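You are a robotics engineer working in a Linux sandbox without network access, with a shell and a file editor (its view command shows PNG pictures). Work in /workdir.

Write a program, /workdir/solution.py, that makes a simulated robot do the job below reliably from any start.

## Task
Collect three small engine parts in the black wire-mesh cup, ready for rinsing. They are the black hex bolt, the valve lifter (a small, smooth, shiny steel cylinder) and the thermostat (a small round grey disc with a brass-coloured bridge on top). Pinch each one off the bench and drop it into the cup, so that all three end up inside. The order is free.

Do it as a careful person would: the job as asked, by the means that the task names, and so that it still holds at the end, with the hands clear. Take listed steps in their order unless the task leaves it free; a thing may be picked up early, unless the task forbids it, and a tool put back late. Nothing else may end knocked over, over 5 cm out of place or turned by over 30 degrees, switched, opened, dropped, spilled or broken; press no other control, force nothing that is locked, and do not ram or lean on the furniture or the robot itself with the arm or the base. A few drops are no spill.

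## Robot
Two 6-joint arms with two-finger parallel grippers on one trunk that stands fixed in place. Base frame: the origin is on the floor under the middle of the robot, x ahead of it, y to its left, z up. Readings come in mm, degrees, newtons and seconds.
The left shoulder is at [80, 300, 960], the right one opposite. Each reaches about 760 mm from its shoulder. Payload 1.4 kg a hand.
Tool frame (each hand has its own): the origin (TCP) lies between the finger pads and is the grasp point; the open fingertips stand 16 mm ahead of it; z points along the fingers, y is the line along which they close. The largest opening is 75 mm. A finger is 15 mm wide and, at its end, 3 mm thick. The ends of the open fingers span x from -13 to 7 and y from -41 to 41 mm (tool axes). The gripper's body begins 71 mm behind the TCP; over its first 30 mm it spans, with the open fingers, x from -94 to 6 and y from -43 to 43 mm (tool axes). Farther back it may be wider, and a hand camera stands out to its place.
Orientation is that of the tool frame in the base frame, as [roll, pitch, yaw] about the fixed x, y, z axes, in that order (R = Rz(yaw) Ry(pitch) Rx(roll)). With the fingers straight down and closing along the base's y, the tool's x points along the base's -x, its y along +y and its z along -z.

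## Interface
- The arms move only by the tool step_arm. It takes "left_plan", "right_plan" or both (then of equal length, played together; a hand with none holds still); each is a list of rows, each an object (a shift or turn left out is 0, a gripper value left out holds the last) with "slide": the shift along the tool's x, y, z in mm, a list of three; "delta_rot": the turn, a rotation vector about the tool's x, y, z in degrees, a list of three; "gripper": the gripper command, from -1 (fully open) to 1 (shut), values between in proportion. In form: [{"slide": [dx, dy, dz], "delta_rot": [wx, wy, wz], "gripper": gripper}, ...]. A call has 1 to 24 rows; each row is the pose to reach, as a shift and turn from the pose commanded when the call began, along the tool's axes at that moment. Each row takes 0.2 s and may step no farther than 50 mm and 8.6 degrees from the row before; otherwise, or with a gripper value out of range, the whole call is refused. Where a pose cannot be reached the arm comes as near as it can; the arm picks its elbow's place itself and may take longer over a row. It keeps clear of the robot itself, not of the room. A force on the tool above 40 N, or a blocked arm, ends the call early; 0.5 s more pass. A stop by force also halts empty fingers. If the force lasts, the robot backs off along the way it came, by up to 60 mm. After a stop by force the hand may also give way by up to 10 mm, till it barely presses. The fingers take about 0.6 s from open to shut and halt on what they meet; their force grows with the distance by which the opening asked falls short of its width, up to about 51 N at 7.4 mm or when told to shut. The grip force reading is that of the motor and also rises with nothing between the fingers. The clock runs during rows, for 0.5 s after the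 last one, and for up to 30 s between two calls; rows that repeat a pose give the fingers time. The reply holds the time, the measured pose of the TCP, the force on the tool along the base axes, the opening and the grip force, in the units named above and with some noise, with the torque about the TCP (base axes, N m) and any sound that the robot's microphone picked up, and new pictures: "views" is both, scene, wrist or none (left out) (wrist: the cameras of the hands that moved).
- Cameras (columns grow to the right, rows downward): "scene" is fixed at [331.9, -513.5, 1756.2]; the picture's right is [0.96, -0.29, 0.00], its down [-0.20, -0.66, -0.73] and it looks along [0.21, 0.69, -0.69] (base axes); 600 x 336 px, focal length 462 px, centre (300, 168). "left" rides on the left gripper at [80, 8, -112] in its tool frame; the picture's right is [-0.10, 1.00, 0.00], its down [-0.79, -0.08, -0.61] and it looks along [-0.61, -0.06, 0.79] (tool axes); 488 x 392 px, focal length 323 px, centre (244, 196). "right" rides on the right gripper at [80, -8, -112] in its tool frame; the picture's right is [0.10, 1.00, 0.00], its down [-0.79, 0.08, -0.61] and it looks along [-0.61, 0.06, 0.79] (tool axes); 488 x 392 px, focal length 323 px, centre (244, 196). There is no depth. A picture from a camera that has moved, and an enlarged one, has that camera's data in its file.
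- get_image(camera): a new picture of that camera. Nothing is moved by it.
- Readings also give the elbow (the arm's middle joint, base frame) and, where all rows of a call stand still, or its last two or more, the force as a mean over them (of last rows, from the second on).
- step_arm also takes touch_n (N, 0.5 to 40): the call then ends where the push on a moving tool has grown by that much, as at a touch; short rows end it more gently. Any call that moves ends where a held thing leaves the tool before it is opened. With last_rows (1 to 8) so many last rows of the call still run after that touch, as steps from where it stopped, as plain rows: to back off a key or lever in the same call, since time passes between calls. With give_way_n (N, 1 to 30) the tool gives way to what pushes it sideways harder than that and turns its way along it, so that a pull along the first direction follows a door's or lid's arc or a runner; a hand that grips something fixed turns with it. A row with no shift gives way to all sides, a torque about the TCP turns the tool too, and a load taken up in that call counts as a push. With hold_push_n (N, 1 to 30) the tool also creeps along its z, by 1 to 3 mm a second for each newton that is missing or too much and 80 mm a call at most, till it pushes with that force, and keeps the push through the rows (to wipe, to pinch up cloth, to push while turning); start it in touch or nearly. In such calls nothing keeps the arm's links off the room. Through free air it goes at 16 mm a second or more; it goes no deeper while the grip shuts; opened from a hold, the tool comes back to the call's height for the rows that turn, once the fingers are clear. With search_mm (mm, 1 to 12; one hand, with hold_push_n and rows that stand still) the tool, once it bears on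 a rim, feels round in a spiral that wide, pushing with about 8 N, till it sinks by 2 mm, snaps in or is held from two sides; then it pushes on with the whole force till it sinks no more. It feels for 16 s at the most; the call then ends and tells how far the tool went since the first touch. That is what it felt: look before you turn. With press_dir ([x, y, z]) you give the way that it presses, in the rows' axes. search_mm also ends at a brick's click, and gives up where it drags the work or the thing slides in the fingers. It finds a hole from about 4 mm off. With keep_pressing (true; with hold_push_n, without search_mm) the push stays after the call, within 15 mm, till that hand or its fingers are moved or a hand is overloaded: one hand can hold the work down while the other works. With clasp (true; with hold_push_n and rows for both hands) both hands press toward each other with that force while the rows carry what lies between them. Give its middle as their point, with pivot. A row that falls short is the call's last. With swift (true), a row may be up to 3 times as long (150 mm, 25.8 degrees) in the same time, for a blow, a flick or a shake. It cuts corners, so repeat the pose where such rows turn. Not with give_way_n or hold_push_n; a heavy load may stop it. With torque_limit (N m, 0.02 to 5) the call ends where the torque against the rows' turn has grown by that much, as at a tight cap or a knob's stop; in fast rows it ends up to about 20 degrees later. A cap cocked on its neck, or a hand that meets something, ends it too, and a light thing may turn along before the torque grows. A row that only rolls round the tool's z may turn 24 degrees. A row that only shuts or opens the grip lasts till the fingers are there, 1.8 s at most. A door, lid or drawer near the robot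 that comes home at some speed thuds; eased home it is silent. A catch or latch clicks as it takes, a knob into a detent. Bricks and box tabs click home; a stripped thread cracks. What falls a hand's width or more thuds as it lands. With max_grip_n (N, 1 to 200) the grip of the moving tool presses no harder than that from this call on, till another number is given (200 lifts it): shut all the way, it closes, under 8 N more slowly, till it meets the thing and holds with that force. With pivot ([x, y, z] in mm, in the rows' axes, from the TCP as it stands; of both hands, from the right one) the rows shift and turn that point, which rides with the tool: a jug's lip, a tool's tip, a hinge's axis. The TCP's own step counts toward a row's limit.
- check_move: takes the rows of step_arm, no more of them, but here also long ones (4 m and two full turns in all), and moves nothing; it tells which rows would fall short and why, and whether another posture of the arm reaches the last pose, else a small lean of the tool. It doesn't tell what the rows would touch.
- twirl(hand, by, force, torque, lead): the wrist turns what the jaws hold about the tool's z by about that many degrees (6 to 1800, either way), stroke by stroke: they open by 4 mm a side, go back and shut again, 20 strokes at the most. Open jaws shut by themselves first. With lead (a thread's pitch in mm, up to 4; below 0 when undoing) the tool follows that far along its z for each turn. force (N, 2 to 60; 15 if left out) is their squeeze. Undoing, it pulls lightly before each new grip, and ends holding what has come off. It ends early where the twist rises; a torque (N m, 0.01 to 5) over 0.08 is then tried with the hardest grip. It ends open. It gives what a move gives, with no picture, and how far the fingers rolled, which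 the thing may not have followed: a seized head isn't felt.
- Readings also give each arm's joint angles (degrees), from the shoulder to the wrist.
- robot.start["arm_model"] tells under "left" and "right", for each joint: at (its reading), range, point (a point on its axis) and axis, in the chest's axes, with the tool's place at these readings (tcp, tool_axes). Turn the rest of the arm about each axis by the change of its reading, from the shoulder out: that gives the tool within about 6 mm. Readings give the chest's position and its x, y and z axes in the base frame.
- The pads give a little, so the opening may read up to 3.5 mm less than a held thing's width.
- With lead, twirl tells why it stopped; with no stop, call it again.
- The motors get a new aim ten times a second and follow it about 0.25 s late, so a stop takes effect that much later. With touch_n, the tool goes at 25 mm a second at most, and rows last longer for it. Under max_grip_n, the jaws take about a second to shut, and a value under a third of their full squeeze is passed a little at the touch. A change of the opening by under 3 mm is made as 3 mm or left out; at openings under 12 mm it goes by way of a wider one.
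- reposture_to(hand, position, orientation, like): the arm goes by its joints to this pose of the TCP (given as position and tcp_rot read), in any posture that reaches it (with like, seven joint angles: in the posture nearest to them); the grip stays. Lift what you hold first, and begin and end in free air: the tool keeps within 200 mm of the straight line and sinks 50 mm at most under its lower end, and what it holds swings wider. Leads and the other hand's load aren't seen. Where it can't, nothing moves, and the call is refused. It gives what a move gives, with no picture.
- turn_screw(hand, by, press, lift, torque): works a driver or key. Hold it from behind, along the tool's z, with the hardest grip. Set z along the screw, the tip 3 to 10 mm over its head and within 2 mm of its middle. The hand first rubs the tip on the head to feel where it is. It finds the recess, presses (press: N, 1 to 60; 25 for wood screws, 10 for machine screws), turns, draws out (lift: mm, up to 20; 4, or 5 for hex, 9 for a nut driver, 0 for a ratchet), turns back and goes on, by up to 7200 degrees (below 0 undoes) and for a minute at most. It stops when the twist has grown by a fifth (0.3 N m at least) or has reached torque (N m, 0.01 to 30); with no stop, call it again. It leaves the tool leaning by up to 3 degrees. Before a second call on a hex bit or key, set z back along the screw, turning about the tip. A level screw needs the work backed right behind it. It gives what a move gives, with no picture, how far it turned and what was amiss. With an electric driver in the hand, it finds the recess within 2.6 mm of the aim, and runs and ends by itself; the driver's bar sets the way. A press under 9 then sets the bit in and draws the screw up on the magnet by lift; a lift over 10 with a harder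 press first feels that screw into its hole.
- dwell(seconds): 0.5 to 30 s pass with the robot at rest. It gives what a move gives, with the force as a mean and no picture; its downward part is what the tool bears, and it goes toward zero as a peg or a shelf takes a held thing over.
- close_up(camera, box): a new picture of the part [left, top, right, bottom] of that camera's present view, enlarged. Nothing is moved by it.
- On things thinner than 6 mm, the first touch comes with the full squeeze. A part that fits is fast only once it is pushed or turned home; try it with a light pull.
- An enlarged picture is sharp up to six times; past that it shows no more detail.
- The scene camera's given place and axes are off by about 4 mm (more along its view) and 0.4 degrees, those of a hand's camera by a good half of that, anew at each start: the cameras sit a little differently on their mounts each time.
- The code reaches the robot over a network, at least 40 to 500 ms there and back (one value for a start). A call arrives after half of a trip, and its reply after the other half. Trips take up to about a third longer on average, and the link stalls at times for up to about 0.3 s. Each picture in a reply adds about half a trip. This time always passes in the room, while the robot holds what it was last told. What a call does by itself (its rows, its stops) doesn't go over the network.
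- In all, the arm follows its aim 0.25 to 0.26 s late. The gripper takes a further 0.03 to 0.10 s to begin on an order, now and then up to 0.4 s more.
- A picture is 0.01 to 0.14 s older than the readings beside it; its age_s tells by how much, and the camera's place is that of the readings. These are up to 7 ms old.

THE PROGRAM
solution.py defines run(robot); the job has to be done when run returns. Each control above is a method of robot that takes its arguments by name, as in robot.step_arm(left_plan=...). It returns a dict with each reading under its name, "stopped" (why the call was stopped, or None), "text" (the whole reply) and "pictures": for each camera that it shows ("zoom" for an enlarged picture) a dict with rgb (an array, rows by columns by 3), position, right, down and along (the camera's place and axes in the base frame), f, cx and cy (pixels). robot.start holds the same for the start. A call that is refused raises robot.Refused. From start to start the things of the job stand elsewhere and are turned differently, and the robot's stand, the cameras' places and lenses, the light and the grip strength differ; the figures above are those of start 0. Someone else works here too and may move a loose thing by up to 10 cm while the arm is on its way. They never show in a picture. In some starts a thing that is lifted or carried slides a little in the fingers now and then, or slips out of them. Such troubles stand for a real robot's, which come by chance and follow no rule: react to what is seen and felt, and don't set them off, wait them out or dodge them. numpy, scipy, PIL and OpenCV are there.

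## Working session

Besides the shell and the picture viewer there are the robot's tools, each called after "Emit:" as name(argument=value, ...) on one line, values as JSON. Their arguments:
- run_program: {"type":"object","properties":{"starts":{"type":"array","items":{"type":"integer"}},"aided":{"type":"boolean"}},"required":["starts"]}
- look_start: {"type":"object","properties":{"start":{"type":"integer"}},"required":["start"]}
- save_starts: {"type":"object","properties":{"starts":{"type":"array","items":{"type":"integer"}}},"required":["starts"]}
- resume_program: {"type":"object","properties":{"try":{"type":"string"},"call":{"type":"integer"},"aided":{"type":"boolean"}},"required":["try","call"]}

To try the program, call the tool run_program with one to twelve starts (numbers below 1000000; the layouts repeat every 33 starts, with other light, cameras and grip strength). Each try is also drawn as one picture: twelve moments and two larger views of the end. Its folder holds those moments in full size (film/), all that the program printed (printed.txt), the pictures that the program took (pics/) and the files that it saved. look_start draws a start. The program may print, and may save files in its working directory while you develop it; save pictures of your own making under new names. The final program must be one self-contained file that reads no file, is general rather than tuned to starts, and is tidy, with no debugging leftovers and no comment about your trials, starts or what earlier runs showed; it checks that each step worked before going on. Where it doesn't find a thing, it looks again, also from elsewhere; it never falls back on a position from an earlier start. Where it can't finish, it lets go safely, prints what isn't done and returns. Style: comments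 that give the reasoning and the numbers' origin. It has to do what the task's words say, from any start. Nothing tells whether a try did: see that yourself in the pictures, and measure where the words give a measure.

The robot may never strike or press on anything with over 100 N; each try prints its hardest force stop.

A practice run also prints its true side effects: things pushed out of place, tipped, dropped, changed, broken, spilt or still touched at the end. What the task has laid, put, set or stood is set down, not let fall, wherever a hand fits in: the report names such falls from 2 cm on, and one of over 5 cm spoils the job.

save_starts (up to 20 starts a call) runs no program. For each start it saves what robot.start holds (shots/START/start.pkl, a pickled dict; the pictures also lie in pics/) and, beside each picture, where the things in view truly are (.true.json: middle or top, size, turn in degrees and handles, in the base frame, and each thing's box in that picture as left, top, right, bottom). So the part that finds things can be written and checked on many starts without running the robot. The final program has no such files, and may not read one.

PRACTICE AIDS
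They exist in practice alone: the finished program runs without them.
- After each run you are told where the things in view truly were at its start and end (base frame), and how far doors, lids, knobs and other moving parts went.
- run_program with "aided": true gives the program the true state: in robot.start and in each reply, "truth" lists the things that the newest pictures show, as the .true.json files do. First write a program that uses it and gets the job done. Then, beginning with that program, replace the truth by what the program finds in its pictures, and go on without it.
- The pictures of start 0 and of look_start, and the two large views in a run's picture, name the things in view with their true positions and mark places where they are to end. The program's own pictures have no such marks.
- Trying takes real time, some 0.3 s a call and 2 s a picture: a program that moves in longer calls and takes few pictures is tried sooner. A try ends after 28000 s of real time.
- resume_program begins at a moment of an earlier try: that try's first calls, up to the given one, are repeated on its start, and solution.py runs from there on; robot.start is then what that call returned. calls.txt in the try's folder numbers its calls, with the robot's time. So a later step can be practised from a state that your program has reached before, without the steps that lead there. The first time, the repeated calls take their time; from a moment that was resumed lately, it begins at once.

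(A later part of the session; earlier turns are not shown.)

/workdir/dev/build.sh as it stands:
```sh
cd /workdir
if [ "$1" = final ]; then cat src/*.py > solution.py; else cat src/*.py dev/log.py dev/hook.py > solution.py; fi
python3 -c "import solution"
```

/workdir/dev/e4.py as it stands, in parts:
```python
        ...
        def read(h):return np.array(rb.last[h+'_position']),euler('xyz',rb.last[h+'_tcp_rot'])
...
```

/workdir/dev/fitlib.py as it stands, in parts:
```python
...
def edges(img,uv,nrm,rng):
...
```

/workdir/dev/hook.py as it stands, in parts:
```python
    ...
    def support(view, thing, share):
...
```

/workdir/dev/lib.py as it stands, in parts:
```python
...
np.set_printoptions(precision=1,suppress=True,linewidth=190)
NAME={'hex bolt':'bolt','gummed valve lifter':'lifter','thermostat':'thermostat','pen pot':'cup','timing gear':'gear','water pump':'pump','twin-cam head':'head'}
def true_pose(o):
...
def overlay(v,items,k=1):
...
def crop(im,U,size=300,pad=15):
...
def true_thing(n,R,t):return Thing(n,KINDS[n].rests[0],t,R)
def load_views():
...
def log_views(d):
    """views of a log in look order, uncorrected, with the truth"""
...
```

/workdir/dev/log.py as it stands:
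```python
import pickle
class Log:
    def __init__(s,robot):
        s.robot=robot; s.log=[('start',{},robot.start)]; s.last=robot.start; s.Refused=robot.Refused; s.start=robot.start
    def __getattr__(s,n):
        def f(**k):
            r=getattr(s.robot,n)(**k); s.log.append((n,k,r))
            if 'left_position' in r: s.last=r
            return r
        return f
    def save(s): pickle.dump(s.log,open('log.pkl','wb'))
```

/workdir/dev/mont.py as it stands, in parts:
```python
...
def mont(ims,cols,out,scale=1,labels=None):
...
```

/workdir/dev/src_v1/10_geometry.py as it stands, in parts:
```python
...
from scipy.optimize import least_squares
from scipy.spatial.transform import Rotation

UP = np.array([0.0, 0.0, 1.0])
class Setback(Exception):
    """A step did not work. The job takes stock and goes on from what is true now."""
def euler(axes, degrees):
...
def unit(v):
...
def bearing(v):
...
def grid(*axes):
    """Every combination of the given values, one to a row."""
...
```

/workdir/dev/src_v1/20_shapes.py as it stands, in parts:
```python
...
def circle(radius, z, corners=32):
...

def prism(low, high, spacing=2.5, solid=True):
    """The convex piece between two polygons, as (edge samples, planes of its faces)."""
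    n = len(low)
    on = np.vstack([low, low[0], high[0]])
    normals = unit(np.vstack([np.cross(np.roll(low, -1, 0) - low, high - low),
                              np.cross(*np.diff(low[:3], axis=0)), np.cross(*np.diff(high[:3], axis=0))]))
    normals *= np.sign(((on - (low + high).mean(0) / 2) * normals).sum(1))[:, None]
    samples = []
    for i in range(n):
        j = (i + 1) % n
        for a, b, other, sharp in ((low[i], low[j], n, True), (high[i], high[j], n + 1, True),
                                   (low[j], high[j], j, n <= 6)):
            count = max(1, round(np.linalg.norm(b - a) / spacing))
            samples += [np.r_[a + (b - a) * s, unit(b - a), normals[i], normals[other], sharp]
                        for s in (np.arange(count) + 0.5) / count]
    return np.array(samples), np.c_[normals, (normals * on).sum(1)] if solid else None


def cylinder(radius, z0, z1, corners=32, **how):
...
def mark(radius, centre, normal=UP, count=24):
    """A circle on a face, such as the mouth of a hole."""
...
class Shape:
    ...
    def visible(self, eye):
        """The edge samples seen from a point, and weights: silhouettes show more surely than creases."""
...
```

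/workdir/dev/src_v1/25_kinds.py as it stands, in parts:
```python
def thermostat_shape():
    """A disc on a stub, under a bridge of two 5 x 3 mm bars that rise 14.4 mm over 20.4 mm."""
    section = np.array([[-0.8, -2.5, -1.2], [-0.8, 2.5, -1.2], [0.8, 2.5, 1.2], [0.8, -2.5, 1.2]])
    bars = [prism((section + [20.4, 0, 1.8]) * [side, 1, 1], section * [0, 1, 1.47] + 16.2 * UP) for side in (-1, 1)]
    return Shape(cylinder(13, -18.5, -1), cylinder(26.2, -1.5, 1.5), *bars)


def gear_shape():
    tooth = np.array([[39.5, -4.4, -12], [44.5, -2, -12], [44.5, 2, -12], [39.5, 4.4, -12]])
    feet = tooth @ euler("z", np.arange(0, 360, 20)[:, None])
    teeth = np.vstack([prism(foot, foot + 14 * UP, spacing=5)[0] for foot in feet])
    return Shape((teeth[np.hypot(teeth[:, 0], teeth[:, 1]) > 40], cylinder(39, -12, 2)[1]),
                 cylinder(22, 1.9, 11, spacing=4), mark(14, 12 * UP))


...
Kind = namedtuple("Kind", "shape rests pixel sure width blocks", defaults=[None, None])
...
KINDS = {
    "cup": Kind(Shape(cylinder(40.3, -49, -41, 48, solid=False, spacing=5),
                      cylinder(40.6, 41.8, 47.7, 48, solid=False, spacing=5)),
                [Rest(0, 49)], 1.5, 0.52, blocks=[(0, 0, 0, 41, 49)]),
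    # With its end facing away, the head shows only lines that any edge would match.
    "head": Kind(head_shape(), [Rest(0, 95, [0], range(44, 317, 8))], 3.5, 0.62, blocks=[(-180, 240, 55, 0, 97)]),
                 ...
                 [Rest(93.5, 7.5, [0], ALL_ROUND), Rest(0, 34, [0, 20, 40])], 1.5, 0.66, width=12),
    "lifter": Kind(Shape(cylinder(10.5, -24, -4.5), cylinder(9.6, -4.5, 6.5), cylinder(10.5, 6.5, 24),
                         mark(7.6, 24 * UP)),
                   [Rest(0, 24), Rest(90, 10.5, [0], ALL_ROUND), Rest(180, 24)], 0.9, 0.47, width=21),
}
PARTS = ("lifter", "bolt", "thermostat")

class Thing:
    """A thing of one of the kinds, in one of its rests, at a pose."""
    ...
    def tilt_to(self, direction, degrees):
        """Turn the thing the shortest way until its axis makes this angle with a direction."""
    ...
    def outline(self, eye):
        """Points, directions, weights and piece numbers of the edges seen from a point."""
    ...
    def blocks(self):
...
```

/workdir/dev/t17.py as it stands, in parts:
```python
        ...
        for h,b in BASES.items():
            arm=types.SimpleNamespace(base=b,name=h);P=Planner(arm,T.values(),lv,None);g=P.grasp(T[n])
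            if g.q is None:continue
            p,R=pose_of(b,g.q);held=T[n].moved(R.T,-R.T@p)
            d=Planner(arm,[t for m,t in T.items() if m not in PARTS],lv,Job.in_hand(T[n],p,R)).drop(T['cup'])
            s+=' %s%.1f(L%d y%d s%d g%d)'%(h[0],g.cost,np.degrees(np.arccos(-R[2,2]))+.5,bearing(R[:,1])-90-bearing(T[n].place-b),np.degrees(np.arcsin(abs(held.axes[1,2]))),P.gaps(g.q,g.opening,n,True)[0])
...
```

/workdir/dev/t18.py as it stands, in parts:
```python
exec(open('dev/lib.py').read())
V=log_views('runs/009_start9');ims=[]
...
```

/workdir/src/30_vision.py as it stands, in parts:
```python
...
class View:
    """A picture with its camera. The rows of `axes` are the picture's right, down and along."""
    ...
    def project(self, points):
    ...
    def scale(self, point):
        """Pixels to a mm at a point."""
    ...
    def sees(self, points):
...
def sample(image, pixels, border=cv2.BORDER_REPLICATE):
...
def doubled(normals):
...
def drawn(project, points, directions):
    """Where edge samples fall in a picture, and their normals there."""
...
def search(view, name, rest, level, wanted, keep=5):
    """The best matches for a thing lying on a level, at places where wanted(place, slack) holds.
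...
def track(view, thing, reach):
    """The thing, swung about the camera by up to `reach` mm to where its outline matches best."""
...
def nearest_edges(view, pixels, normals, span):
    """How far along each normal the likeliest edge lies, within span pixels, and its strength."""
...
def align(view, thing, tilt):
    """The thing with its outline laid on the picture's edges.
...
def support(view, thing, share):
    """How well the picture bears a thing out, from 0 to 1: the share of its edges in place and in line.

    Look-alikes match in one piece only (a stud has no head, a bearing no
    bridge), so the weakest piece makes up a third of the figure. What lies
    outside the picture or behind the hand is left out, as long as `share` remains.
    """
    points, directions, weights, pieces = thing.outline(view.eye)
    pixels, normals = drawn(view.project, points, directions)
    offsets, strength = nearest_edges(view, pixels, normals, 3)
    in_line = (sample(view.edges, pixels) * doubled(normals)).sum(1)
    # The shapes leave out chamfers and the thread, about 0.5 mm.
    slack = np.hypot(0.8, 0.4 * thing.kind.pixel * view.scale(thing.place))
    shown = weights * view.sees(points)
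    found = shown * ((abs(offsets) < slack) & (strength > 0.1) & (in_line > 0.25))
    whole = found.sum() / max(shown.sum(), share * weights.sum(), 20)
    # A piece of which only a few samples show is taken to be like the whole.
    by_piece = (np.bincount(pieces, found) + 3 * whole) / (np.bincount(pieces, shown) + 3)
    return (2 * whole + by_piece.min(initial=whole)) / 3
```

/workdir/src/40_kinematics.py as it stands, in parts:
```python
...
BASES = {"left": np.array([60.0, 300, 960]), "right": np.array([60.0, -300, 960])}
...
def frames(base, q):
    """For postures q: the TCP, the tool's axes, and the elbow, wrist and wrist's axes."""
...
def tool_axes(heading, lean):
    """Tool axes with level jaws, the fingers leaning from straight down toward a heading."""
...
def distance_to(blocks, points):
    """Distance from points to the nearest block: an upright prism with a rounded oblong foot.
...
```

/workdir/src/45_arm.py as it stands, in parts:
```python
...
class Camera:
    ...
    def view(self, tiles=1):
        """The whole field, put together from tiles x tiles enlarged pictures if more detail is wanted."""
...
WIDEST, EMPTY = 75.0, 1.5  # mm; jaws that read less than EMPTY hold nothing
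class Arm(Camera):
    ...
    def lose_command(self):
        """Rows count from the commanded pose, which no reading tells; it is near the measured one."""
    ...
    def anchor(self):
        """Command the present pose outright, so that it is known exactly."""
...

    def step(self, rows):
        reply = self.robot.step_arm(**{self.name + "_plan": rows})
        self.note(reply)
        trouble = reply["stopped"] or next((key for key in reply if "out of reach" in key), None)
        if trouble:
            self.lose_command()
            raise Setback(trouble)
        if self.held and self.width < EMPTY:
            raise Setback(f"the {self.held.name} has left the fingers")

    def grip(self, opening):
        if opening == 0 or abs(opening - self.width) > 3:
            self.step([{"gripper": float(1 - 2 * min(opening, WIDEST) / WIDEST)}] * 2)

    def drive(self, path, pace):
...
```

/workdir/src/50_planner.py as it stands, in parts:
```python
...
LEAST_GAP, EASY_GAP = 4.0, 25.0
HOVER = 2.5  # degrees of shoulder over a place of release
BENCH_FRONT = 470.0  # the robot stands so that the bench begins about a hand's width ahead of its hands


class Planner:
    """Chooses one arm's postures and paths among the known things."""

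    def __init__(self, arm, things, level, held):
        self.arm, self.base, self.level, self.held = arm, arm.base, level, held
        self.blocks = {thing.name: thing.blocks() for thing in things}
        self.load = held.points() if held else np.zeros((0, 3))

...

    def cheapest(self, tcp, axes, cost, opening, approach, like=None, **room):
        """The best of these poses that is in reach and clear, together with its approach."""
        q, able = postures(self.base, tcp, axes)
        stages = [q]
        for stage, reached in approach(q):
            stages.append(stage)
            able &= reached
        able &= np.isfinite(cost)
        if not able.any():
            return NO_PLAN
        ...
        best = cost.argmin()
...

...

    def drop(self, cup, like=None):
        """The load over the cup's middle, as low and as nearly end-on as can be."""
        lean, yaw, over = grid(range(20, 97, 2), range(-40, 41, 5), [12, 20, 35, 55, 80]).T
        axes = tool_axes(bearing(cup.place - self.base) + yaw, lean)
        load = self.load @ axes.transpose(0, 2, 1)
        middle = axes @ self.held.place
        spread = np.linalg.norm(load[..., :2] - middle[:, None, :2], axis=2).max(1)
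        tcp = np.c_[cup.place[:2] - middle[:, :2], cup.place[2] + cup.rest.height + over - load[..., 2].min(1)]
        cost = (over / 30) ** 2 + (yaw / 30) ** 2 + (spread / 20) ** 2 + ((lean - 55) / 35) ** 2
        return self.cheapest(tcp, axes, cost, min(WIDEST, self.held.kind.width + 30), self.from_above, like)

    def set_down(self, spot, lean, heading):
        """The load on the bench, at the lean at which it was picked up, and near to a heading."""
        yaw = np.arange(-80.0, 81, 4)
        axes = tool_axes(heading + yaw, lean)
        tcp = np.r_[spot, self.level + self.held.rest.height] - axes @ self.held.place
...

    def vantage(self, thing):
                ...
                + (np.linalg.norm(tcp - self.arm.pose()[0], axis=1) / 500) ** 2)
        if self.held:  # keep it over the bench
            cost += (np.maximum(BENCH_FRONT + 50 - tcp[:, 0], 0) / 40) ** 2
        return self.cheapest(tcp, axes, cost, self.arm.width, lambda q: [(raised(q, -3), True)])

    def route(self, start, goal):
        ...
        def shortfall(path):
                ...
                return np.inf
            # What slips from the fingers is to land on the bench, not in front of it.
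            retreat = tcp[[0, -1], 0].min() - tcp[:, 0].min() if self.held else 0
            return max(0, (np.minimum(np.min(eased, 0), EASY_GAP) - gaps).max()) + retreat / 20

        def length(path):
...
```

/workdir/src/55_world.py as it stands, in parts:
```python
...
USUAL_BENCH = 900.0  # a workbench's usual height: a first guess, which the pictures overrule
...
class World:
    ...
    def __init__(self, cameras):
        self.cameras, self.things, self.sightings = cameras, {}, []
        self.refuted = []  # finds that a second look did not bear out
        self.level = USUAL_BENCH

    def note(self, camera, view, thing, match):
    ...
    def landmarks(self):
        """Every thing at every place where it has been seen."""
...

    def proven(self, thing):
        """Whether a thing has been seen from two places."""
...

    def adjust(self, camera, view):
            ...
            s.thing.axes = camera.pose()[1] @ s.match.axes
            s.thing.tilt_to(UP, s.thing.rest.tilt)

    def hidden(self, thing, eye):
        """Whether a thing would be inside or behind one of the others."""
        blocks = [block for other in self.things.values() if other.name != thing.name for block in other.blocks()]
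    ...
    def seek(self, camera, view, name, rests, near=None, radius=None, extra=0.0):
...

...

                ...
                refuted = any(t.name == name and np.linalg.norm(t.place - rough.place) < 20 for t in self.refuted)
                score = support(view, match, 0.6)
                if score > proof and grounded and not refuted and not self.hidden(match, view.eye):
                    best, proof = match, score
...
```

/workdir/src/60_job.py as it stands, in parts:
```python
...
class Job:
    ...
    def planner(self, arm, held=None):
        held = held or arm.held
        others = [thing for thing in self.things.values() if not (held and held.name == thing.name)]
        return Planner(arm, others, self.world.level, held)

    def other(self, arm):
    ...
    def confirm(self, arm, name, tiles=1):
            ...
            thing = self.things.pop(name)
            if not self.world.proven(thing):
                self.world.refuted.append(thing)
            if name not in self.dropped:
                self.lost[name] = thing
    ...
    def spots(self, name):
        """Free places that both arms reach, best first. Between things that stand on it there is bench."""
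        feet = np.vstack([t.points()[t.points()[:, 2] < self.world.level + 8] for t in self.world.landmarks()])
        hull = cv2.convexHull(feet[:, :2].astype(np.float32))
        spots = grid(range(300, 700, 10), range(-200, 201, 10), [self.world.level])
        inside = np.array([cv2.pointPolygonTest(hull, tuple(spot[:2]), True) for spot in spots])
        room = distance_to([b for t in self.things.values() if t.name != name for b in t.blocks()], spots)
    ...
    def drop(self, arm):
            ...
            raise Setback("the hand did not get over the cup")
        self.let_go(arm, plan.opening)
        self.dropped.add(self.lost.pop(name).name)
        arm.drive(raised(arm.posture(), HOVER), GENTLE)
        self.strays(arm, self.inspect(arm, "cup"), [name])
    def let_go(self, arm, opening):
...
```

View /workdir/dev/a.png

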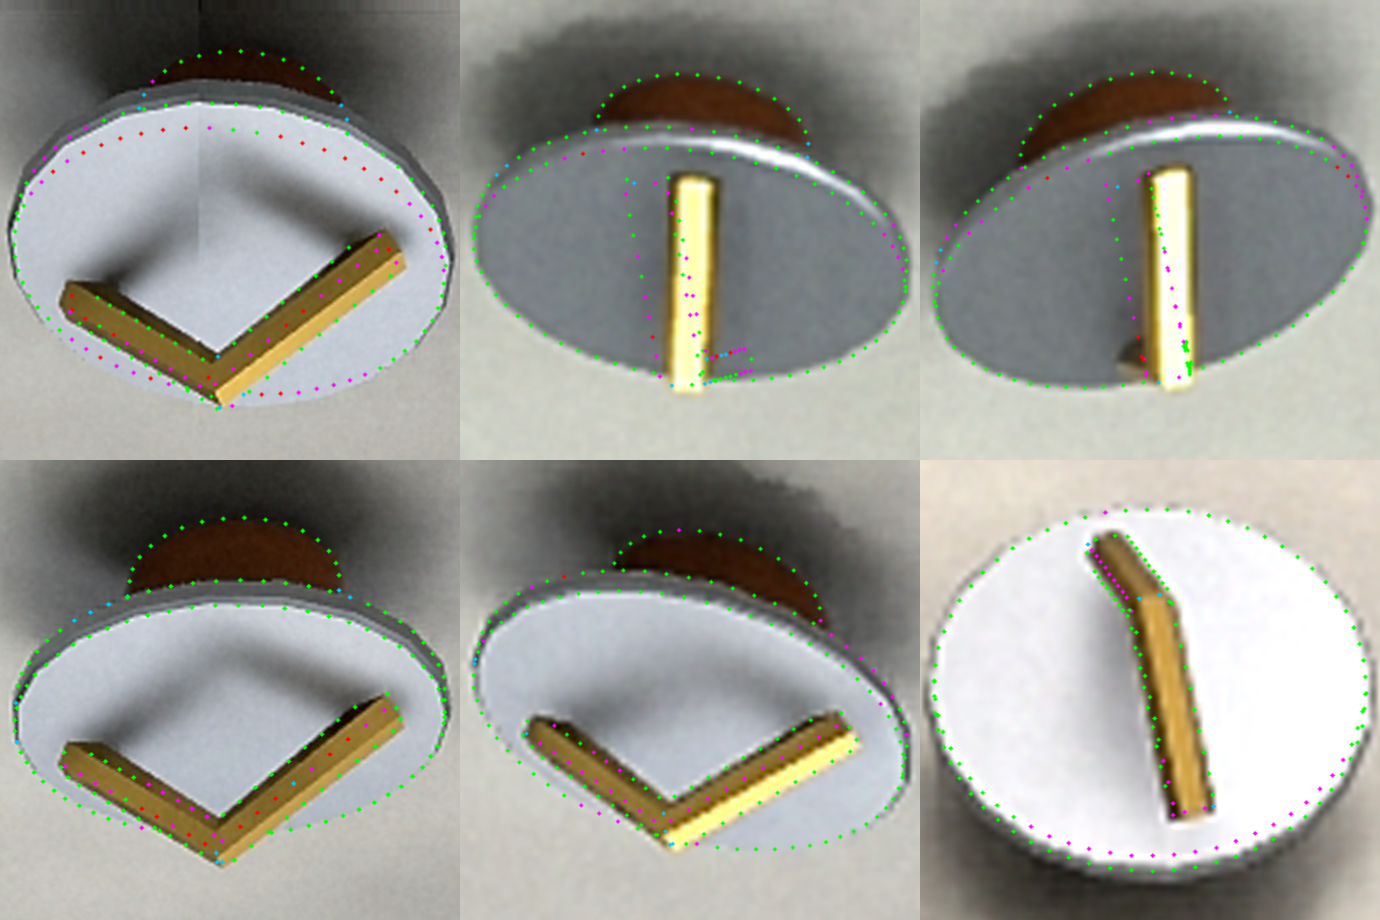

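```bash
cd /workdir && cat > dev/t19.py <<'E'
exec(open('dev/lib.py').read())
np.set_printoptions(precision=2)
def th(x):
    a,b=np.array([x[0],0,x[1]]),np.array([0,0,x[2]]);d=unit(b-a);n=np.array([d[2],0,-d[0]])
    sec=np.array([n*x[3],[0,x[4],0],-n*x[3],[0,-x[4],0]])
    return Shape(cylinder(x[5],-x[6],-1,spacing=40),cylinder(x[7],-x[8],x[8],spacing=4),*[prism((sec+a)*[s,1,1],(sec+b)*[s,1,1],spacing=3.1) for s in(-1,1)])
x=np.array([20,2,16,2.5,2.5,13,18.5,26.1,1.5])
KINDS['thermostat']=KINDS['thermostat']._replace(shape=th(x))
P=[]
for d in sorted(glob.glob('runs/009*')):
  for c,pic,T,i in log_views(d)[:40]:
    if 'thermostat' not in T or abs(T['thermostat']['size'][2]-21)>1.5 or T['thermostat']['centre'][2]>915 or (d[-2:]=='t2' and i>72):continue
    v=View(pic);k,R,t=true_pose(T['thermostat']);best=None
    if not v.sees(t)[0] or v.scale(t)<1.2:continue
    for sp in (0,90):
        m=true_thing(k,R@euler('z',sp),t);m=align(v,align(v,track(v,m,40),3),1);s=support(v,m,.6)
        if best is None or s>best[0]:best=s,m,sp
    print('%.2f/%d'%(best[0],best[2]),end=' ')
    if best[0]>.6:P.append((v,best[1]))
for it in range(4):
    S=th(x);KINDS['thermostat']=KINDS['thermostat']._replace(shape=S)
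    dS=[(th(x+.001*e).samples[:,:3]-S.samples[:,:3])/.001 for e in np.eye(len(x))];H=np.eye(len(x));H[7,7]=1e6;g=0;ss=[]
    for v,m in P:
        m=align(v,Thing(m.name,m.rest,m.place,m.axes),1);R,t=m.axes,m.place;ss.append(support(v,m,.6))
        i,w=S.visible((v.eye-t)@R);p=S.samples[i,:3]@R.T+t;u,n=drawn(v.project,p,S.samples[i,3:6]@R.T);k=v.scale(t)
        o,st=nearest_edges(v,u,n,max(1.5,1.2*k));J=np.stack([((v.project(p+.01*d)-u)*n).sum(1)/.01 for d in [d[i]@R.T for d in dS]+list(v.axes)+[np.radians(np.cross(a,p-t)) for a in np.eye(3)]],1)
        w=w*st*v.sees(p)/(1+o*o);A=J.T@(J*w[:,None]);b=J.T@(w*o);K=A[:-6,-6:]@np.linalg.inv(A[-6:,-6:]+.3*np.eye(6));H=H+A[:-6,:-6]-K@A[-6:,:-6];g=g+b[:-6]-K@b[-6:]
    x+=np.linalg.solve(H,g);print(len(P),np.mean(ss),x)
E
python3 dev/t19.py
cat > dev/t20.py <<'E'
exec(open('dev/lib.py').read())
ims=[]
def marks(v,m,size=300):
    p,d,w,pc=m.outline(v.eye);u,nn=drawn(v.project,p,d);o,st=nearest_edges(v,u,nn,3);il=(sample(v.edges,u)*doubled(nn)).sum(1);sl=np.hypot(.8,.4*m.kind.pixel*v.scale(m.place))
    K=max(1,int(6/v.scale(m.place)));im=cv2.resize(np.clip(v.rgb*1.4,0,255).astype(np.uint8)[...,::-1],None,fx=K,fy=K,interpolation=cv2.INTER_CUBIC);U=(u+.5)*K-.5
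    for a,b,c_,e in zip(U,o,st,il):cv2.circle(im,tuple(np.rint(a).astype(int).tolist()),1,(0,0,255) if c_<=.1 else (255,0,255) if abs(b)>=sl else (255,200,0) if e<=.25 else (0,255,0),-1)
    return crop(im,U,size)
lab=[]
for d in sorted(glob.glob('runs/009*')):
  C=[]
  for c,pic,T,i in log_views(d)[:20]:
    o=T.get('gummed valve lifter')
    if not o or o['size'][2]<47 or ('pen pot' in T and np.linalg.norm(np.subtract(o['centre'],T['pen pot']['centre'])[:2])<45) or o['centre'][2]>930:continue
    v=View(pic);k,R,t=true_pose(o);m=true_thing(k,R,t);m=align(v,align(v,track(v,m,30),3),1);C.append((c,v.scale(t),support(v,m,.6),v,m))
  C=[c for c in C if c[2]>.3]
  for c in [C[0]]+sorted(C[1:],key=lambda c:-c[1])[:1]+C[1:2]:ims.append(marks(*c[3:],250));lab.append('%s %.1f %.2f'%c[:3])
mont(ims,6,'dev/a.png',1,lab)
E
python3 dev/t20.py
```

```text
0.50/0 0.65/0 0.65/0 0.69/0 0.57/0 0.60/0 0.77/0 0.74/0 0.71/0 0.62/0 0.46/0 0.59/0 0.82/0 0.88/0 0.87/0 0.75/0 0.59/0 0.57/0 0.75/0 0.84/0 0.55/0 0.76/0 0.57/0 0.77/0 0.67/0 0.61/0 0.74/0 0.76/0 0.65/0 0.66/0 0.63/0 0.69/0 0.78/0 0.87/0 0.87/0 0.85/0 0.43/90 0.78/0 0.54/0 0.58/0 0.72/0 0.77/0 0.79/0 0.80/0 0.79/0 0.78/0 0.76/0 0.76/0 0.66/0 0.74/0 39 0.7442234975090446 [20.11  1.67 16.06  2.6   2.45 13.14 18.21 26.1   1.42]
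39 0.757675963816941 [20.14  1.5  16.1   2.64  2.41 13.2  18.06 26.1   1.38]
39 0.7508522304141911 [20.14  1.39 16.12  2.66  2.39 13.22 17.99 26.1   1.36]
39 0.7453580412589035 [20.15  1.32 16.13  2.67  2.38 13.23 17.95 26.1   1.34]
```

View /workdir/dev/a.png

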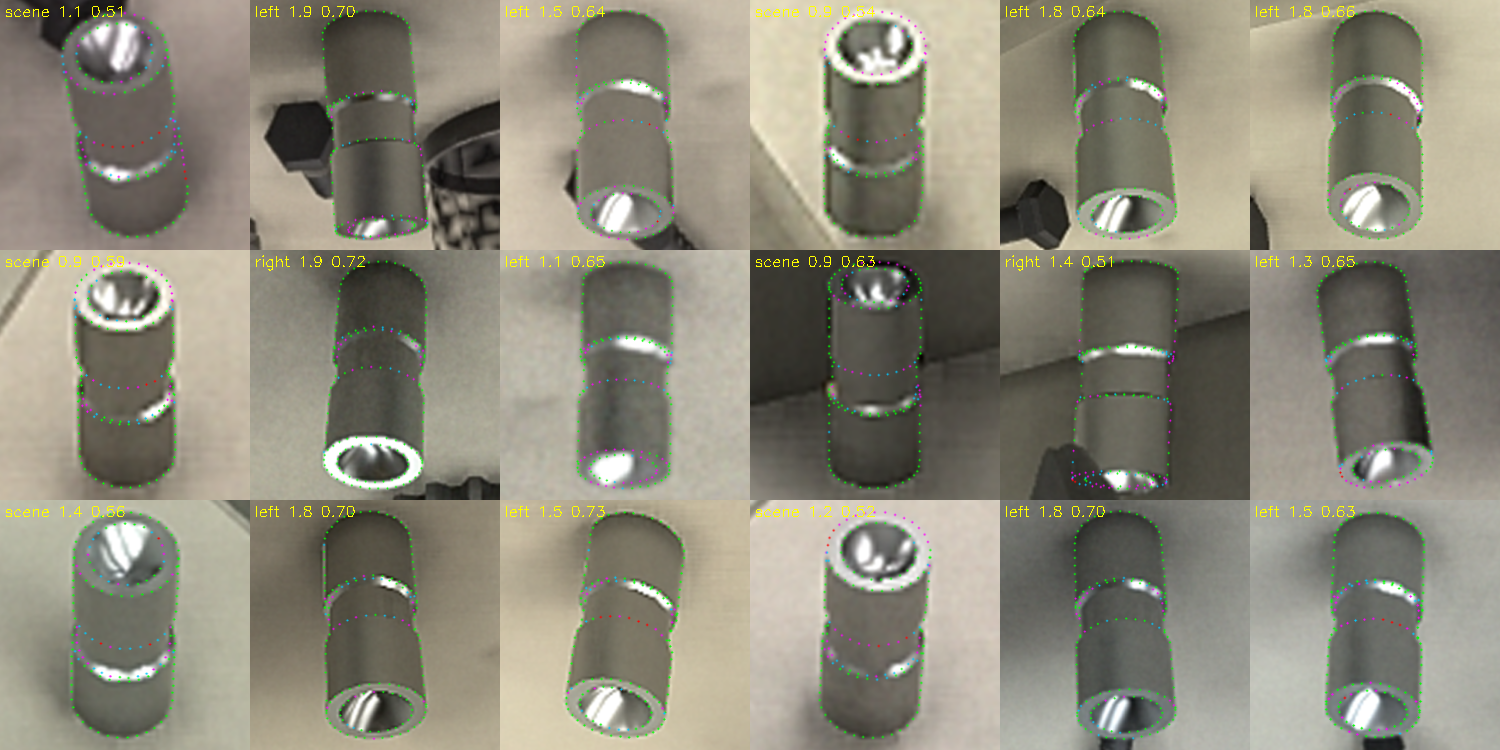

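```bash
cd /workdir && cat > dev/ed.py <<'E'
def sub(f,a,b,n=1):
    import glob
    f=glob.glob('/workdir/src/%s*'%f)[0] if not '/' in f else f
    s=open(f).read(); assert a in s,(f,a); open(f,'w').write(s.replace(a,b) if n==0 else s.replace(a,b,n))
def between(f,a,b,new):
    import glob
    f=glob.glob('/workdir/src/%s*'%f)[0];s=open(f).read();i=s.index(a);j=s.index(b,i+1) if b else len(s);open(f,'w').write(s[:i]+new+s[j:])
E
python3 - <<'E'
exec(open('/workdir/dev/ed.py').read())
sub('20','''def prism(low, high, spacing=2.5, solid=True):
    """The convex piece between two polygons, as (edge samples, planes of its faces)."""''','''def prism(low, high, spacing=2.5, solid=True, rims=(True, True)):
    """The convex piece between two polygons, as (edge samples, planes of its faces).

    `rims` tells which of the two polygons show as edges.
    """''')
sub('20','''        for a, b, other, sharp in ((low[i], low[j], n, True), (high[i], high[j], n + 1, True),
                                   (low[j], high[j], j, n <= 6)):
''','''        edges = (low[i], low[j], n, True), (high[i], high[j], n + 1, True), (low[j], high[j], j, n <= 6)
        for a, b, other, sharp in itertools.compress(edges, (*rims, True)):
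''')
between('20','def thermostat_shape','def gear_shape','''def thermostat_shape():
    """A disc on a stub, under a bridge of two bars of diamond section that rise 14.4 mm over 20 mm."""
    section = np.array([[1.5, 0, 2.1], [0, 2.45, 0], [-1.5, 0, -2.1], [0, -2.45, 0]])
    bars = [prism((section + [20.1, 0, 1.7]) * side, (section + 16.1 * UP) * side) for side in ([1, 1, 1], [-1, 1, 1])]
    return Shape(cylinder(13.1, -18.3, -1), cylinder(26.1, -1.45, 1.45), *bars)


def lifter_shape():
    """A rod with a waist and a socket. The step above the waist has like shades on both sides."""
    return Shape(cylinder(10.5, -24, -4.5), cylinder(9.6, -4.5, 6.5, rims=(False, False)),
                 cylinder(10.5, 6.5, 24, rims=(False, True)), mark(7.6, 24 * UP))


''')
sub('25','''    "lifter": Kind(Shape(cylinder(10.5, -24, -4.5), cylinder(9.6, -4.5, 6.5), cylinder(10.5, 6.5, 24),
                         mark(7.6, 24 * UP)),
                   [Rest''','''    "lifter": Kind(lifter_shape(), [Rest''')
sub('25','PARTS = ("lifter", "bolt", "thermostat")','''# The broad thermostat had best lie at the bottom, so that nothing piles up to the rim.
PARTS = ("thermostat", "bolt", "lifter")''')
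sub('30','''    return (2 * whole + by_piece.min(initial=whole)) / 3
''','''    edges = (2 * whole + by_piece.min(initial=whole)) / 3
    return 0.75 * edges + 0.25 * brassy(view, thing) if thing.name == "thermostat" else edges


def brassy(view, thermostat):
    """The share of a thermostat's stub and bridge that is warmer in colour than its grey disc.

    Brass and copper reflect over twice as much red as blue; blur and glare leave a fifth more.
    """
    points, directions, _, pieces = thermostat.outline(view.eye)
    pixels, normals = drawn(view.project, points, directions)
    beside = np.array([[-1.5], [0], [1.5]]) * view.scale(thermostat.place)
    colours = sample(view.smooth, pixels[:, None] + normals[:, None] * beside)
    warmth, shown = (colours[..., 0] / colours[..., 2]).max(1), view.sees(points)
    disc, metal = warmth[shown & (pieces == 1)], warmth[shown & (pieces != 1)]
    return np.mean(metal > 1.2 * np.median(disc)) if disc.size and metal.size else 0.0
''')
E
cat > dev/t21.py <<'E'
# true / false supports for the parts over the stored views; rough matches are cached
exec(open('dev/lib.py').read())
import os
from multiprocessing import Pool
cv2.setNumThreads(1)
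V=list(load_views());names=sys.argv[1:]
def job(a):
    i,name=a;s,c,v,T=V[i];lv=T['bolt'].place[2]-7.5;out=[];cup=T['cup']
    def wanted(p,sl):return p[0]>200-sl and any(np.hypot(*(p-b)[:2])<860+sl for b in BASES.values())
    t=T[name];shown=v.sees(t.outline(v.eye)[0]).mean();B=[b for o in T.values() if o.name!=name for b in o.blocks()]
    hid=lambda m:distance_to(B,np.linspace(m.place,v.eye,200)).min()<0
    tr,fa=0,(0,0,0)
    for k,rest in enumerate(KINDS[name].rests):
        for r in search(v,name,rest,lv,wanted):
            m=align(v,r,.7);sc=support(v,m,.6)
            if abs(m.place[2]-r.place[2])>8+.03*(v.eye[2]-r.place[2]) or hid(m):continue
            if np.linalg.norm(np.cross(unit(m.place-v.eye),t.place-v.eye))<25:
                if k==0:tr=max(tr,sc)
            else:fa=max(fa,(sc,k,i))
    return name,c,(tr if shown>.9 and not hid(t) else None),fa
idx=[i for i,x in enumerate(V) if x[1]=='scene']+[i for i,x in enumerate(V) if x[1]!='scene'][::3]
R=Pool(2).map(job,[(i,n) for n in names for i in idx],1)
for n in names:
    for sc in(True,False):
        r=[x for x in R if x[0]==n and (x[1]=='scene')==sc]
        print(n,sc,'true',np.sort([round(100*x[2]) for x in r if x[2] is not None]),'false',['%.2f/%d/%d'%f for f in sorted([x[3] for x in r])[::-1][:6]])
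E
time python3 dev/t21.py thermostat lifter
```

```text
Still running in the background as job /tmp/bash_jobs.1000/8afaf173aa10 (pid 3402).Traceback (most recent call last):
  File "<stdin>", line 13, in <module>
  File "<string>", line 7, in between
ValueError: substring not found
```

```bash
kill -- -$(cat /tmp/bash_jobs.1000/8afaf173aa10/pid); cd /workdir && python3 - <<'E' && (export OMP_NUM_THREADS=1 OPENBLAS_NUM_THREADS=1; time timeout 570 python3 dev/t21.py thermostat lifter)
exec(open('/workdir/dev/ed.py').read())
between('25','def thermostat_shape','def gear_shape','''def thermostat_shape():
    """A disc on a stub, under a bridge of two bars of diamond section that rise 14.4 mm over 20 mm."""
    section = np.array([[1.5, 0, 2.1], [0, 2.45, 0], [-1.5, 0, -2.1], [0, -2.45, 0]])
    bars = [prism((section + [20.1, 0, 1.7]) * side, (section + 16.1 * UP) * side) for side in ([1, 1, 1], [-1, 1, 1])]
    return Shape(cylinder(13.1, -18.3, -1), cylinder(26.1, -1.45, 1.45), *bars)


def lifter_shape():
    """A rod with a waist and a socket. The step above the waist has like shades on both sides."""
    return Shape(cylinder(10.5, -24, -4.5), cylinder(9.6, -4.5, 6.5, rims=(False, False)),
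                 cylinder(10.5, 6.5, 24, rims=(False, True)), mark(7.6, 24 * UP))


''')
sub('25','''    "lifter": Kind(Shape(cylinder(10.5, -24, -4.5), cylinder(9.6, -4.5, 6.5), cylinder(10.5, 6.5, 24),
                         mark(7.6, 24 * UP)),
                   [Rest''','''    "lifter": Kind(lifter_shape(), [Rest''')
sub('25','PARTS = ("lifter", "bolt", "thermostat")','''# The broad thermostat had best lie at the bottom, so that nothing piles up to the rim.
PARTS = ("thermostat", "bolt", "lifter")''')
sub('30','''    return (2 * whole + by_piece.min(initial=whole)) / 3
''','''    edges = (2 * whole + by_piece.min(initial=whole)) / 3
    return 0.75 * edges + 0.25 * brassy(view, thing) if thing.name == "thermostat" else edges


def brassy(view, thermostat):
    """The share of a thermostat's stub and bridge that is warmer in colour than its grey disc.

    Brass and copper reflect over twice as much red as blue; blur and glare leave a fifth more.
    """
    points, directions, _, pieces = thermostat.outline(view.eye)
    pixels, normals = drawn(view.project, points, directions)
    beside = np.array([[-1.5], [0], [1.5]]) * view.scale(thermostat.place)
    colours = sample(view.smooth, pixels[:, None] + normals[:, None] * beside)
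    warmth, shown = (colours[..., 0] / colours[..., 2]).max(1), view.sees(points)
    disc, metal = warmth[shown & (pieces == 1)], warmth[shown & (pieces != 1)]
    return np.mean(metal > 1.2 * np.median(disc)) if disc.size and metal.size else 0.0
''')
E
```

```text
real	9m30.025s
user	0m1.466s
sys	0m0.245s
```

```bash
cd /workdir && pkill -f t21.py; ps aux | grep python | head; export OMP_NUM_THREADS=1 OPENBLAS_NUM_THREADS=1; timeout 200 python3 - <<'E'
import sys;sys.argv=['x','lifter']
exec(open('dev/t21.py').read().split('R=Pool')[0])
print(len(V),len(idx))
for a in((idx[0],'lifter'),(idx[0],'thermostat'),(idx[-1],'thermostat')):
    t=time.time();print(job(a),time.time()-t)
E
```

```text
agent     3461  0.0  0.0   4320  2640 ?        S    00:03   0:00 grep python
117 45
('lifter', 'scene', np.float64(0.7670454545454546), (np.float64(0.43137254901960786), 1, 0)) 10.141374588012695
('thermostat', 'scene', np.float64(0.7671524074613195), (np.float64(0.2713862801143324), 1, 0)) 28.322444200515747
('thermostat', 'right', np.float64(0.8133216767739365), (np.float64(0.2641860465116279), 0, 116)) 20.114686727523804
```

```bash
cd /workdir && export OMP_NUM_THREADS=1 OPENBLAS_NUM_THREADS=1; (nohup python3 dev/t21.py lifter thermostat > dev/t21.out 2>&1 &) ; sleep 5; python3 - <<'E'
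exec(open('/workdir/dev/ed.py').read())
sub('10','from scipy.spatial.transform','from scipy.spatial import ConvexHull\nfrom scipy.spatial.transform')
between('45','    def step(','    def grip(','''    def step(self, rows):
        reply = self.robot.step_arm(**{self.name + "_plan": rows})
        self.note(reply)
        # Friction and sag leave the hand up to 30 mm from its command; more means that it is held back.
        held_back = np.linalg.norm(np.diff(frames(self.base, [self.command, self.read[:6]])[0], axis=0)) > 45
        if reply["stopped"] or held_back:
            self.lose_command()
            raise Setback(reply["stopped"] or f"the {self.name} arm is held back")
        if any("out of reach" in key for key in reply):  # the robot then alters its command
            self.anchor()
        if self.held and self.width < EMPTY:
            raise Setback(f"the {self.held.name} has left the fingers")

''')
# planner
sub('50','''BENCH_FRONT = 470.0  # the robot stands so that the bench begins about a hand's width ahead of its hands
''','''CUP_MOUTH = 38.0  # inner radius
''')
sub('50','''    def __init__(self, arm, things, level, held):
        self.arm, self.base, self.level, self.held = arm, arm.base, level, held
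        self.blocks = {thing.name: thing.blocks() for thing in things}
''','''    def __init__(self, arm, world, held):
        self.arm, self.base, self.world, self.level, self.held = arm, arm.base, world, world.level, held
        self.blocks = {name: t.blocks() for name, t in world.things.items() if not (held and held.name == name)}
''')
sub('50','''        if self.held:  # keep it over the bench
            cost += (np.maximum(BENCH_FRONT + 50 - tcp[:, 0], 0) / 40) ** 2
''','''        cost += self.overhang(tcp) ** 2
''')
sub('50','''            # What slips from the fingers is to land on the bench, not in front of it.
            retreat = tcp[[0, -1], 0].min() - tcp[:, 0].min() if self.held else 0
            return max(0, (np.minimum(np.min(eased, 0), EASY_GAP) - gaps).max()) + retreat / 20
''','''            return max(0, (np.minimum(np.min(eased, 0), EASY_GAP) - gaps).max()) + self.overhang(tcp).max()
''')
sub('50','''    def cheapest(''','''    def overhang(self, tcp):
        """A load that slips is to land on the bench, so each 30 mm beyond its known part costs one."""
        return np.maximum(-self.world.inland(tcp), 0) / 30 if self.held else np.zeros(len(tcp))

    def cheapest(''')
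between('50','    def drop(','    def set_down(','''    def drop(self, cup, like=None):
        """The load low over the cup and well within its mouth; short of the middle if that is too far."""
        lean, yaw, over, short = grid(range(20, 97, 2), range(-40, 41, 5), [12, 20, 35, 55, 80], [0, 5, 10, 18]).T
        toward = cup.place - self.base
        axes = tool_axes(bearing(toward) + yaw, lean)
        load = self.load @ axes.transpose(0, 2, 1)
        middle = axes @ self.held.place
        aim = cup.place[:2] - short[:, None] * unit(toward[:2])
        tcp = np.c_[aim - middle[:, :2], cup.place[2] + cup.rest.height + over - load[..., 2].min(1)]
        play = CUP_MOUTH - np.linalg.norm((tcp[:, None] + load - cup.place)[..., :2], axis=2).max(1)
        cost = ((over / 30) ** 2 + (yaw / 30) ** 2 + ((lean - 55) / 35) ** 2 + (short / 10) ** 2
                + (np.minimum(play - 20, 0) / 7) ** 2)
        return self.cheapest(tcp, axes, cost, min(WIDEST, self.held.kind.width + 30), self.from_above, like)

''')
sub('55','''    def proven(''','''    def inland(self, points):
        """How far points lie within the known bench. Between things that stand on it there is bench."""
        return -(points[..., :2] @ self.bench[:, :2].T + self.bench[:, 2]).max(-1)

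    def proven(''')
sub('55','''        self.level = USUAL_BENCH
''','''        self.level, self.bench = USUAL_BENCH, None
''')
sub('55','''            s.thing.tilt_to(UP, s.thing.rest.tilt)
''','''            s.thing.tilt_to(UP, s.thing.rest.tilt)
        feet = [points[points[:, 2] < points[:, 2].min() + 8, :2] for points in map(Thing.points, marks)]
        self.bench = ConvexHull(np.vstack(feet)).equations
''')
sub('55','''        self.refuted = []  # finds that a second look did not bear out''','''        self.refuted = []  # finds that a later look did not bear out''')
sub('55','''                score = support(view, match, 0.6)
                if score > proof and grounded and not refuted and not''','''                score = support(view, match, 0.6) - 0.15 * refuted
                if score > proof and grounded and not''')
# job
sub('60','''        held = held or arm.held
        others = [thing for thing in self.things.values() if not (held and held.name == thing.name)]
        return Planner(arm, others, self.world.level, held)
''','''        return Planner(arm, self.world, held or arm.held)
''')
sub('60','''            if not self.world.proven(thing):
                self.world.refuted.append(thing)
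''','''            self.world.refuted.append(thing)
''')
sub('60',''' best first. Between things that stand on it there is bench."""
        feet = np.vstack([t.points()[t.points()[:, 2] < self.world.level + 8] for t in self.world.landmarks()])
        hull = cv2.convexHull(feet[:, :2].astype(np.float32))
''',''' best first."""
''')
sub('60','''np.array([cv2.pointPolygonTest(hull, tuple(spot[:2]), True) for spot in spots])''','self.world.inland(spots)')
sub('60','''        self.let_go(arm, plan.opening)
        self.dropped.add(self.lost.pop(name).name)
''','''        self.dropped.add(name)
        arm.held = None
        arm.grip(plan.opening)
''')
E
sed -i 's/P=Planner(arm,T.values(),lv,None)/W=lambda T:types.SimpleNamespace(things=T,level=lv);P=Planner(arm,W(T),None)/; s/Planner(arm,\[t for m,t in T.items() if m not in PARTS\],lv,/Planner(arm,W({m:t for m,t in T.items() if m not in PARTS}),/' dev/t17.py; sh dev/build.sh && time python3 dev/t17.py 0 2 32
```

```text
 0 |t l1.4(L32 y0 s0 g57)>3.1 L82 e36 r1.3(L24 y0 s0 g60) |b l2.8(L34 y-64 s18 g33)>3.8 L96 e60 r2.2(L44 y19 s14 g19) |l l0.9(L36 y-3 s0 g45)>2.5 L80 e33
 2 |t r1.3(L24 y0 s0 g60)>3.5 L90 e35 |b r5.1(L46 y-36 s34 g17)>5.7 L96 e48 |l l0.7(L24 y0 s0 g73)>3.3 L86 e38 r0.7(L26 y0 s0 g73)>3.3 L86 e34
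32 |t r1.3(L28 y0 s0 g58) |b l5.7(L36 y-43 s32 g13)>4.1 L96 e41 r6.2(L48 y12 s33 g11) |l l1.1(L40 y12 s0 g32)>3.4 L92 e35
real	0m8.532s
user	0m5.692s
sys	0m0.502s
```

```bash
cd /workdir; while pgrep -f dev/t21.py >/dev/null && [ ! -s dev/t21.out ]; do sleep 5; done; cat dev/t21.out
```

```text
Still running in the background as job /tmp/bash_jobs.1000/a0c9976b4db9 (pid 3612).
```

```bash
cat /workdir/dev/t21.out
```

```text
lifter True true [56 57 63 65 68 68 77 78] false ['0.54/2/71', '0.45/2/101', '0.43/2/30', '0.43/1/0', '0.41/1/39', '0.41/1/15']
lifter False true [36 50 56 56 59 61 61 62 63 64 66 67 68 68 68 68 68 69 70 70 72 73 74 74 88 89] false ['0.69/1/49', '0.59/1/75', '0.57/1/72', '0.53/1/20', '0.52/2/62', '0.51/2/33']
thermostat True true [61 76 77 77 79 82 85 94] false ['0.48/2/71', '0.47/1/55', '0.39/0/30', '0.39/0/39', '0.36/1/101', '0.35/1/87']
thermostat False true [ 0 61 63 63 63 66 67 68 69 71 71 72 76 76 76 77 78 80 81 82] false ['0.48/2/88', '0.45/2/56', '0.45/2/40', '0.41/2/1', '0.37/1/23', '0.37/2/81']
```

```bash
cd /workdir; export OMP_NUM_THREADS=1 OPENBLAS_NUM_THREADS=1; cat > dev/t22.py <<'E'
import sys;sys.argv=['x']
exec(open('dev/t21.py').read().split('def job')[0])
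def job(i):
    name='lifter';s,c,v,T=V[i];lv=T['bolt'].place[2]-7.5;out=[]
    def wanted(p,sl):return p[0]>200-sl and any(np.hypot(*(p-b)[:2])<860+sl for b in BASES.values())
    t=T[name];B=[b for o in T.values() if o.name!=name for b in o.blocks()]
    hid=lambda m:distance_to(B,np.linspace(m.place,v.eye,200)).min()<0
    for k,rest in enumerate(KINDS[name].rests):
        for r in search(v,name,rest,lv,wanted):
            m=align(v,r,.7);sc=support(v,m,.6)
            if abs(m.place[2]-r.place[2])>8+.03*(v.eye[2]-r.place[2]) or hid(m):continue
            out.append((i,k,m.place,m.axes,np.linalg.norm(np.cross(unit(m.place-v.eye),t.place-v.eye))<25,sc,r.score))
    return out
idx=[i for i,x in enumerate(V) if x[1]=='scene']+[i for i,x in enumerate(V) if x[1]!='scene'][::3]
R=sum(Pool(2).map(job,idx,1),[]);pickle.dump(R,open('dev/lif.pkl','wb'))
ims=[];lab=[]
for i,k,p,A,tr,sc,rs in sorted([r for r in R if not r[4]],key=lambda r:-r[5])[:18]+sorted([r for r in R if r[4] and r[1]==1],key=lambda r:-r[5])[:6]:
    im,U=overlay(V[i][2],[('lifter',A,p)],5);ims.append(crop(im,U[0],220,50));lab.append('%d/%d %.2f %.2f'%(i,k,sc,V[i][2].scale(p)))
mont(ims,6,'dev/a.png',1,lab)
E
time python3 dev/t22.py
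```

```text
real	2m46.199s
user	5m20.244s
sys	0m1.550s
```

View /workdir/dev/a.png

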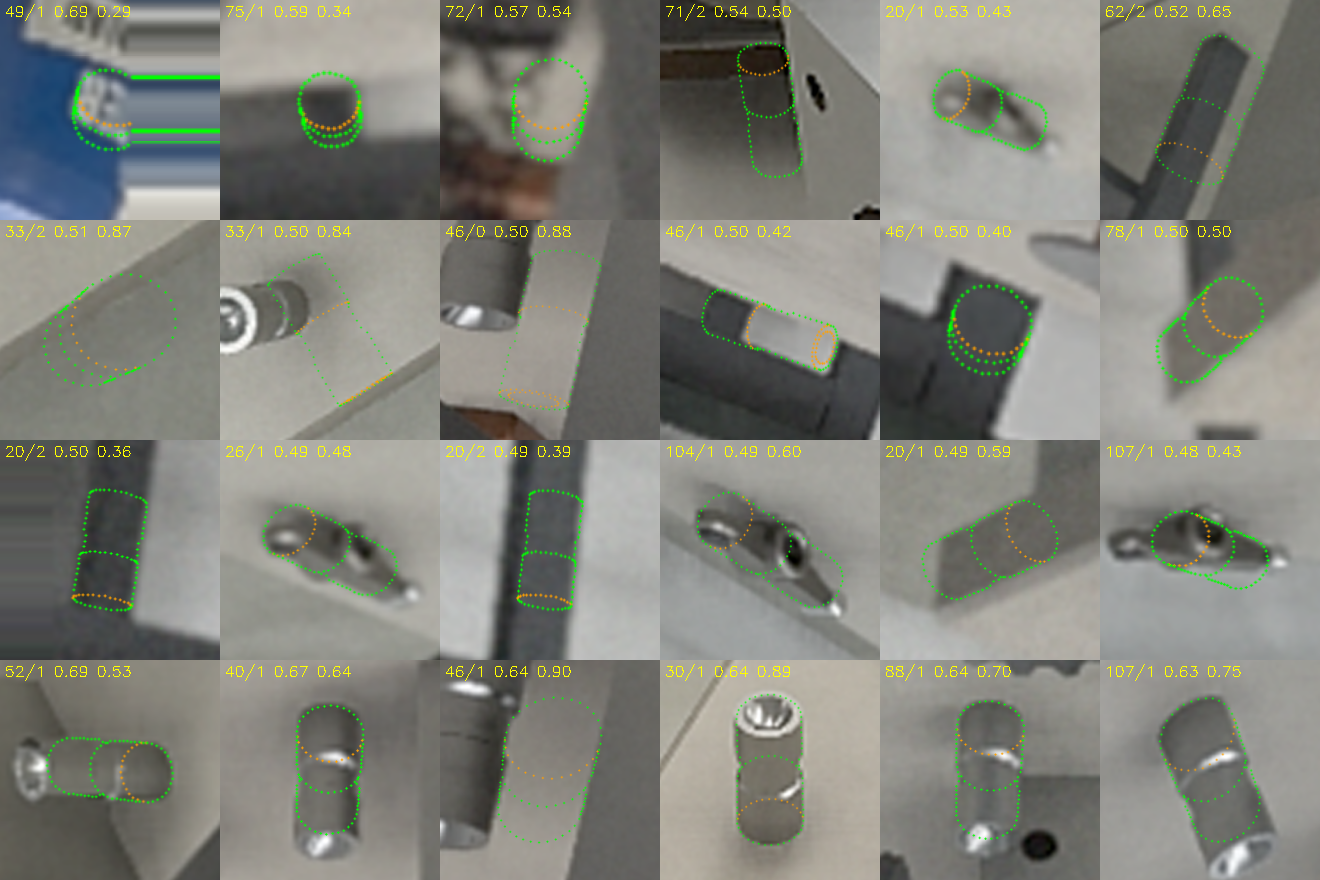

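```bash
cd /workdir; export OMP_NUM_THREADS=1 OPENBLAS_NUM_THREADS=1; cat > dev/t23.py <<'E'
import sys;sys.argv=['x']
exec(open('dev/t21.py').read().split('def job')[0])
R=pickle.load(open('dev/lif.pkl','rb'));F=[]
for i,k,p,A,tr,sc,rs in R:
    v=V[i][2]
    if v.scale(p)<.55 or sc<.25:continue
    th=Thing('lifter',KINDS['lifter'].rests[k],p,A);P,D,w,pc=th.outline(v.eye);u,n=drawn(v.project,P,D);o,st=nearest_edges(v,u,n,3)
    il=(sample(v.edges,u)*doubled(n)).sum(1);sl=np.hypot(.8,.36*v.scale(p));t=V[i][3]['lifter']
    F.append((i,k,tr,w,v.sees(P),pc,abs(o)<sl,st,il,rs))
def sup(f,fn):
    i,k,tr,w,se,pc,ok,st,il,rs=f;sh=w*se;fo=sh*ok*fn(st,il);wh=fo.sum()/max(sh.sum(),.6*w.sum(),20)
    return (2*wh+((np.bincount(pc,fo)+3*wh)/(np.bincount(pc,sh)+3)).min())/3
for nm,fn in (('now',lambda s,l:(s>.1)&(l>.25)),('.4',lambda s,l:(s>.1)&(l>.4)),('.55',lambda s,l:(s>.1)&(l>.55)),('.7',lambda s,l:(s>.1)&(l>.7)),('graded',lambda s,l:(s>.1)*np.clip(l/.7,0,1)),('graded2',lambda s,l:(s>.1)*np.clip((l-.1)/.5,0,1))):
    T={};FA=[];M={}
    for f in F:
        s=sup(f,fn)
        if f[2] and f[1]==0:T[f[0]]=max(T.get(f[0],0),s)
        elif not f[2]:FA.append(s)
        elif f[1]==1:M[f[0]]=max(M.get(f[0],0),s)
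    print(nm,np.sort((100*np.array(list(T.values()))).astype(int)),np.sort((100*np.array(FA)).astype(int))[::-1][:8],np.sort([int(100*(T[i]-M[i])) for i in T if i in M])[:8])
E
python3 dev/t23.py
```

```text
now [36 41 55 55 56 57 58 60 61 61 62 63 64 65 66 66 67 67 67 67 67 68 68 69 69 70 72 72 72 74 74 75 75 76 77 81 88 89] [52 51 50 50 49 49 48 47] [-7 -5 -4 -3 -1  1  4  7]
.4 [33 38 51 53 53 53 57 57 58 59 59 59 60 60 61 61 63 63 63 64 65 66 66 66 67 69 69 69 69 71 71 71 73 75 76 77 82 89] [50 49 47 45 44 44 44 44] [-7 -6 -1  0  0  0  4  7]
.55 [30 36 46 47 50 50 51 53 54 56 56 57 57 57 57 57 58 60 61 61 61 62 62 62 62 62 63 64 66 66 67 68 70 70 71 75 75 84] [50 45 43 42 41 41 40 40] [-11 -10  -6  -3   2   2   4   6]
.7 [25 31 39 41 45 45 45 48 48 49 50 51 51 51 51 52 52 52 53 54 54 54 56 56 57 58 58 59 60 62 63 63 63 65 69 72 72 80] [48 44 39 39 37 37 37 37] [-16  -9  -8  -5  -1   0   3   3]
graded [35 39 52 53 54 56 56 58 59 59 61 61 61 62 63 63 63 63 64 65 65 65 65 66 67 67 68 69 70 71 71 71 74 75 75 80 83 87] [51 48 48 46 45 45 45 44] [-8 -6 -3  0  0  1  2  6]
graded2 [35 39 52 53 54 55 56 59 59 60 61 61 61 62 63 63 63 64 64 65 66 66 66 66 67 67 69 70 71 71 71 72 74 75 75 79 83 88] [51 48 47 46 46 45 45 44] [-7 -6 -2 -1  0  1  2  6]
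```

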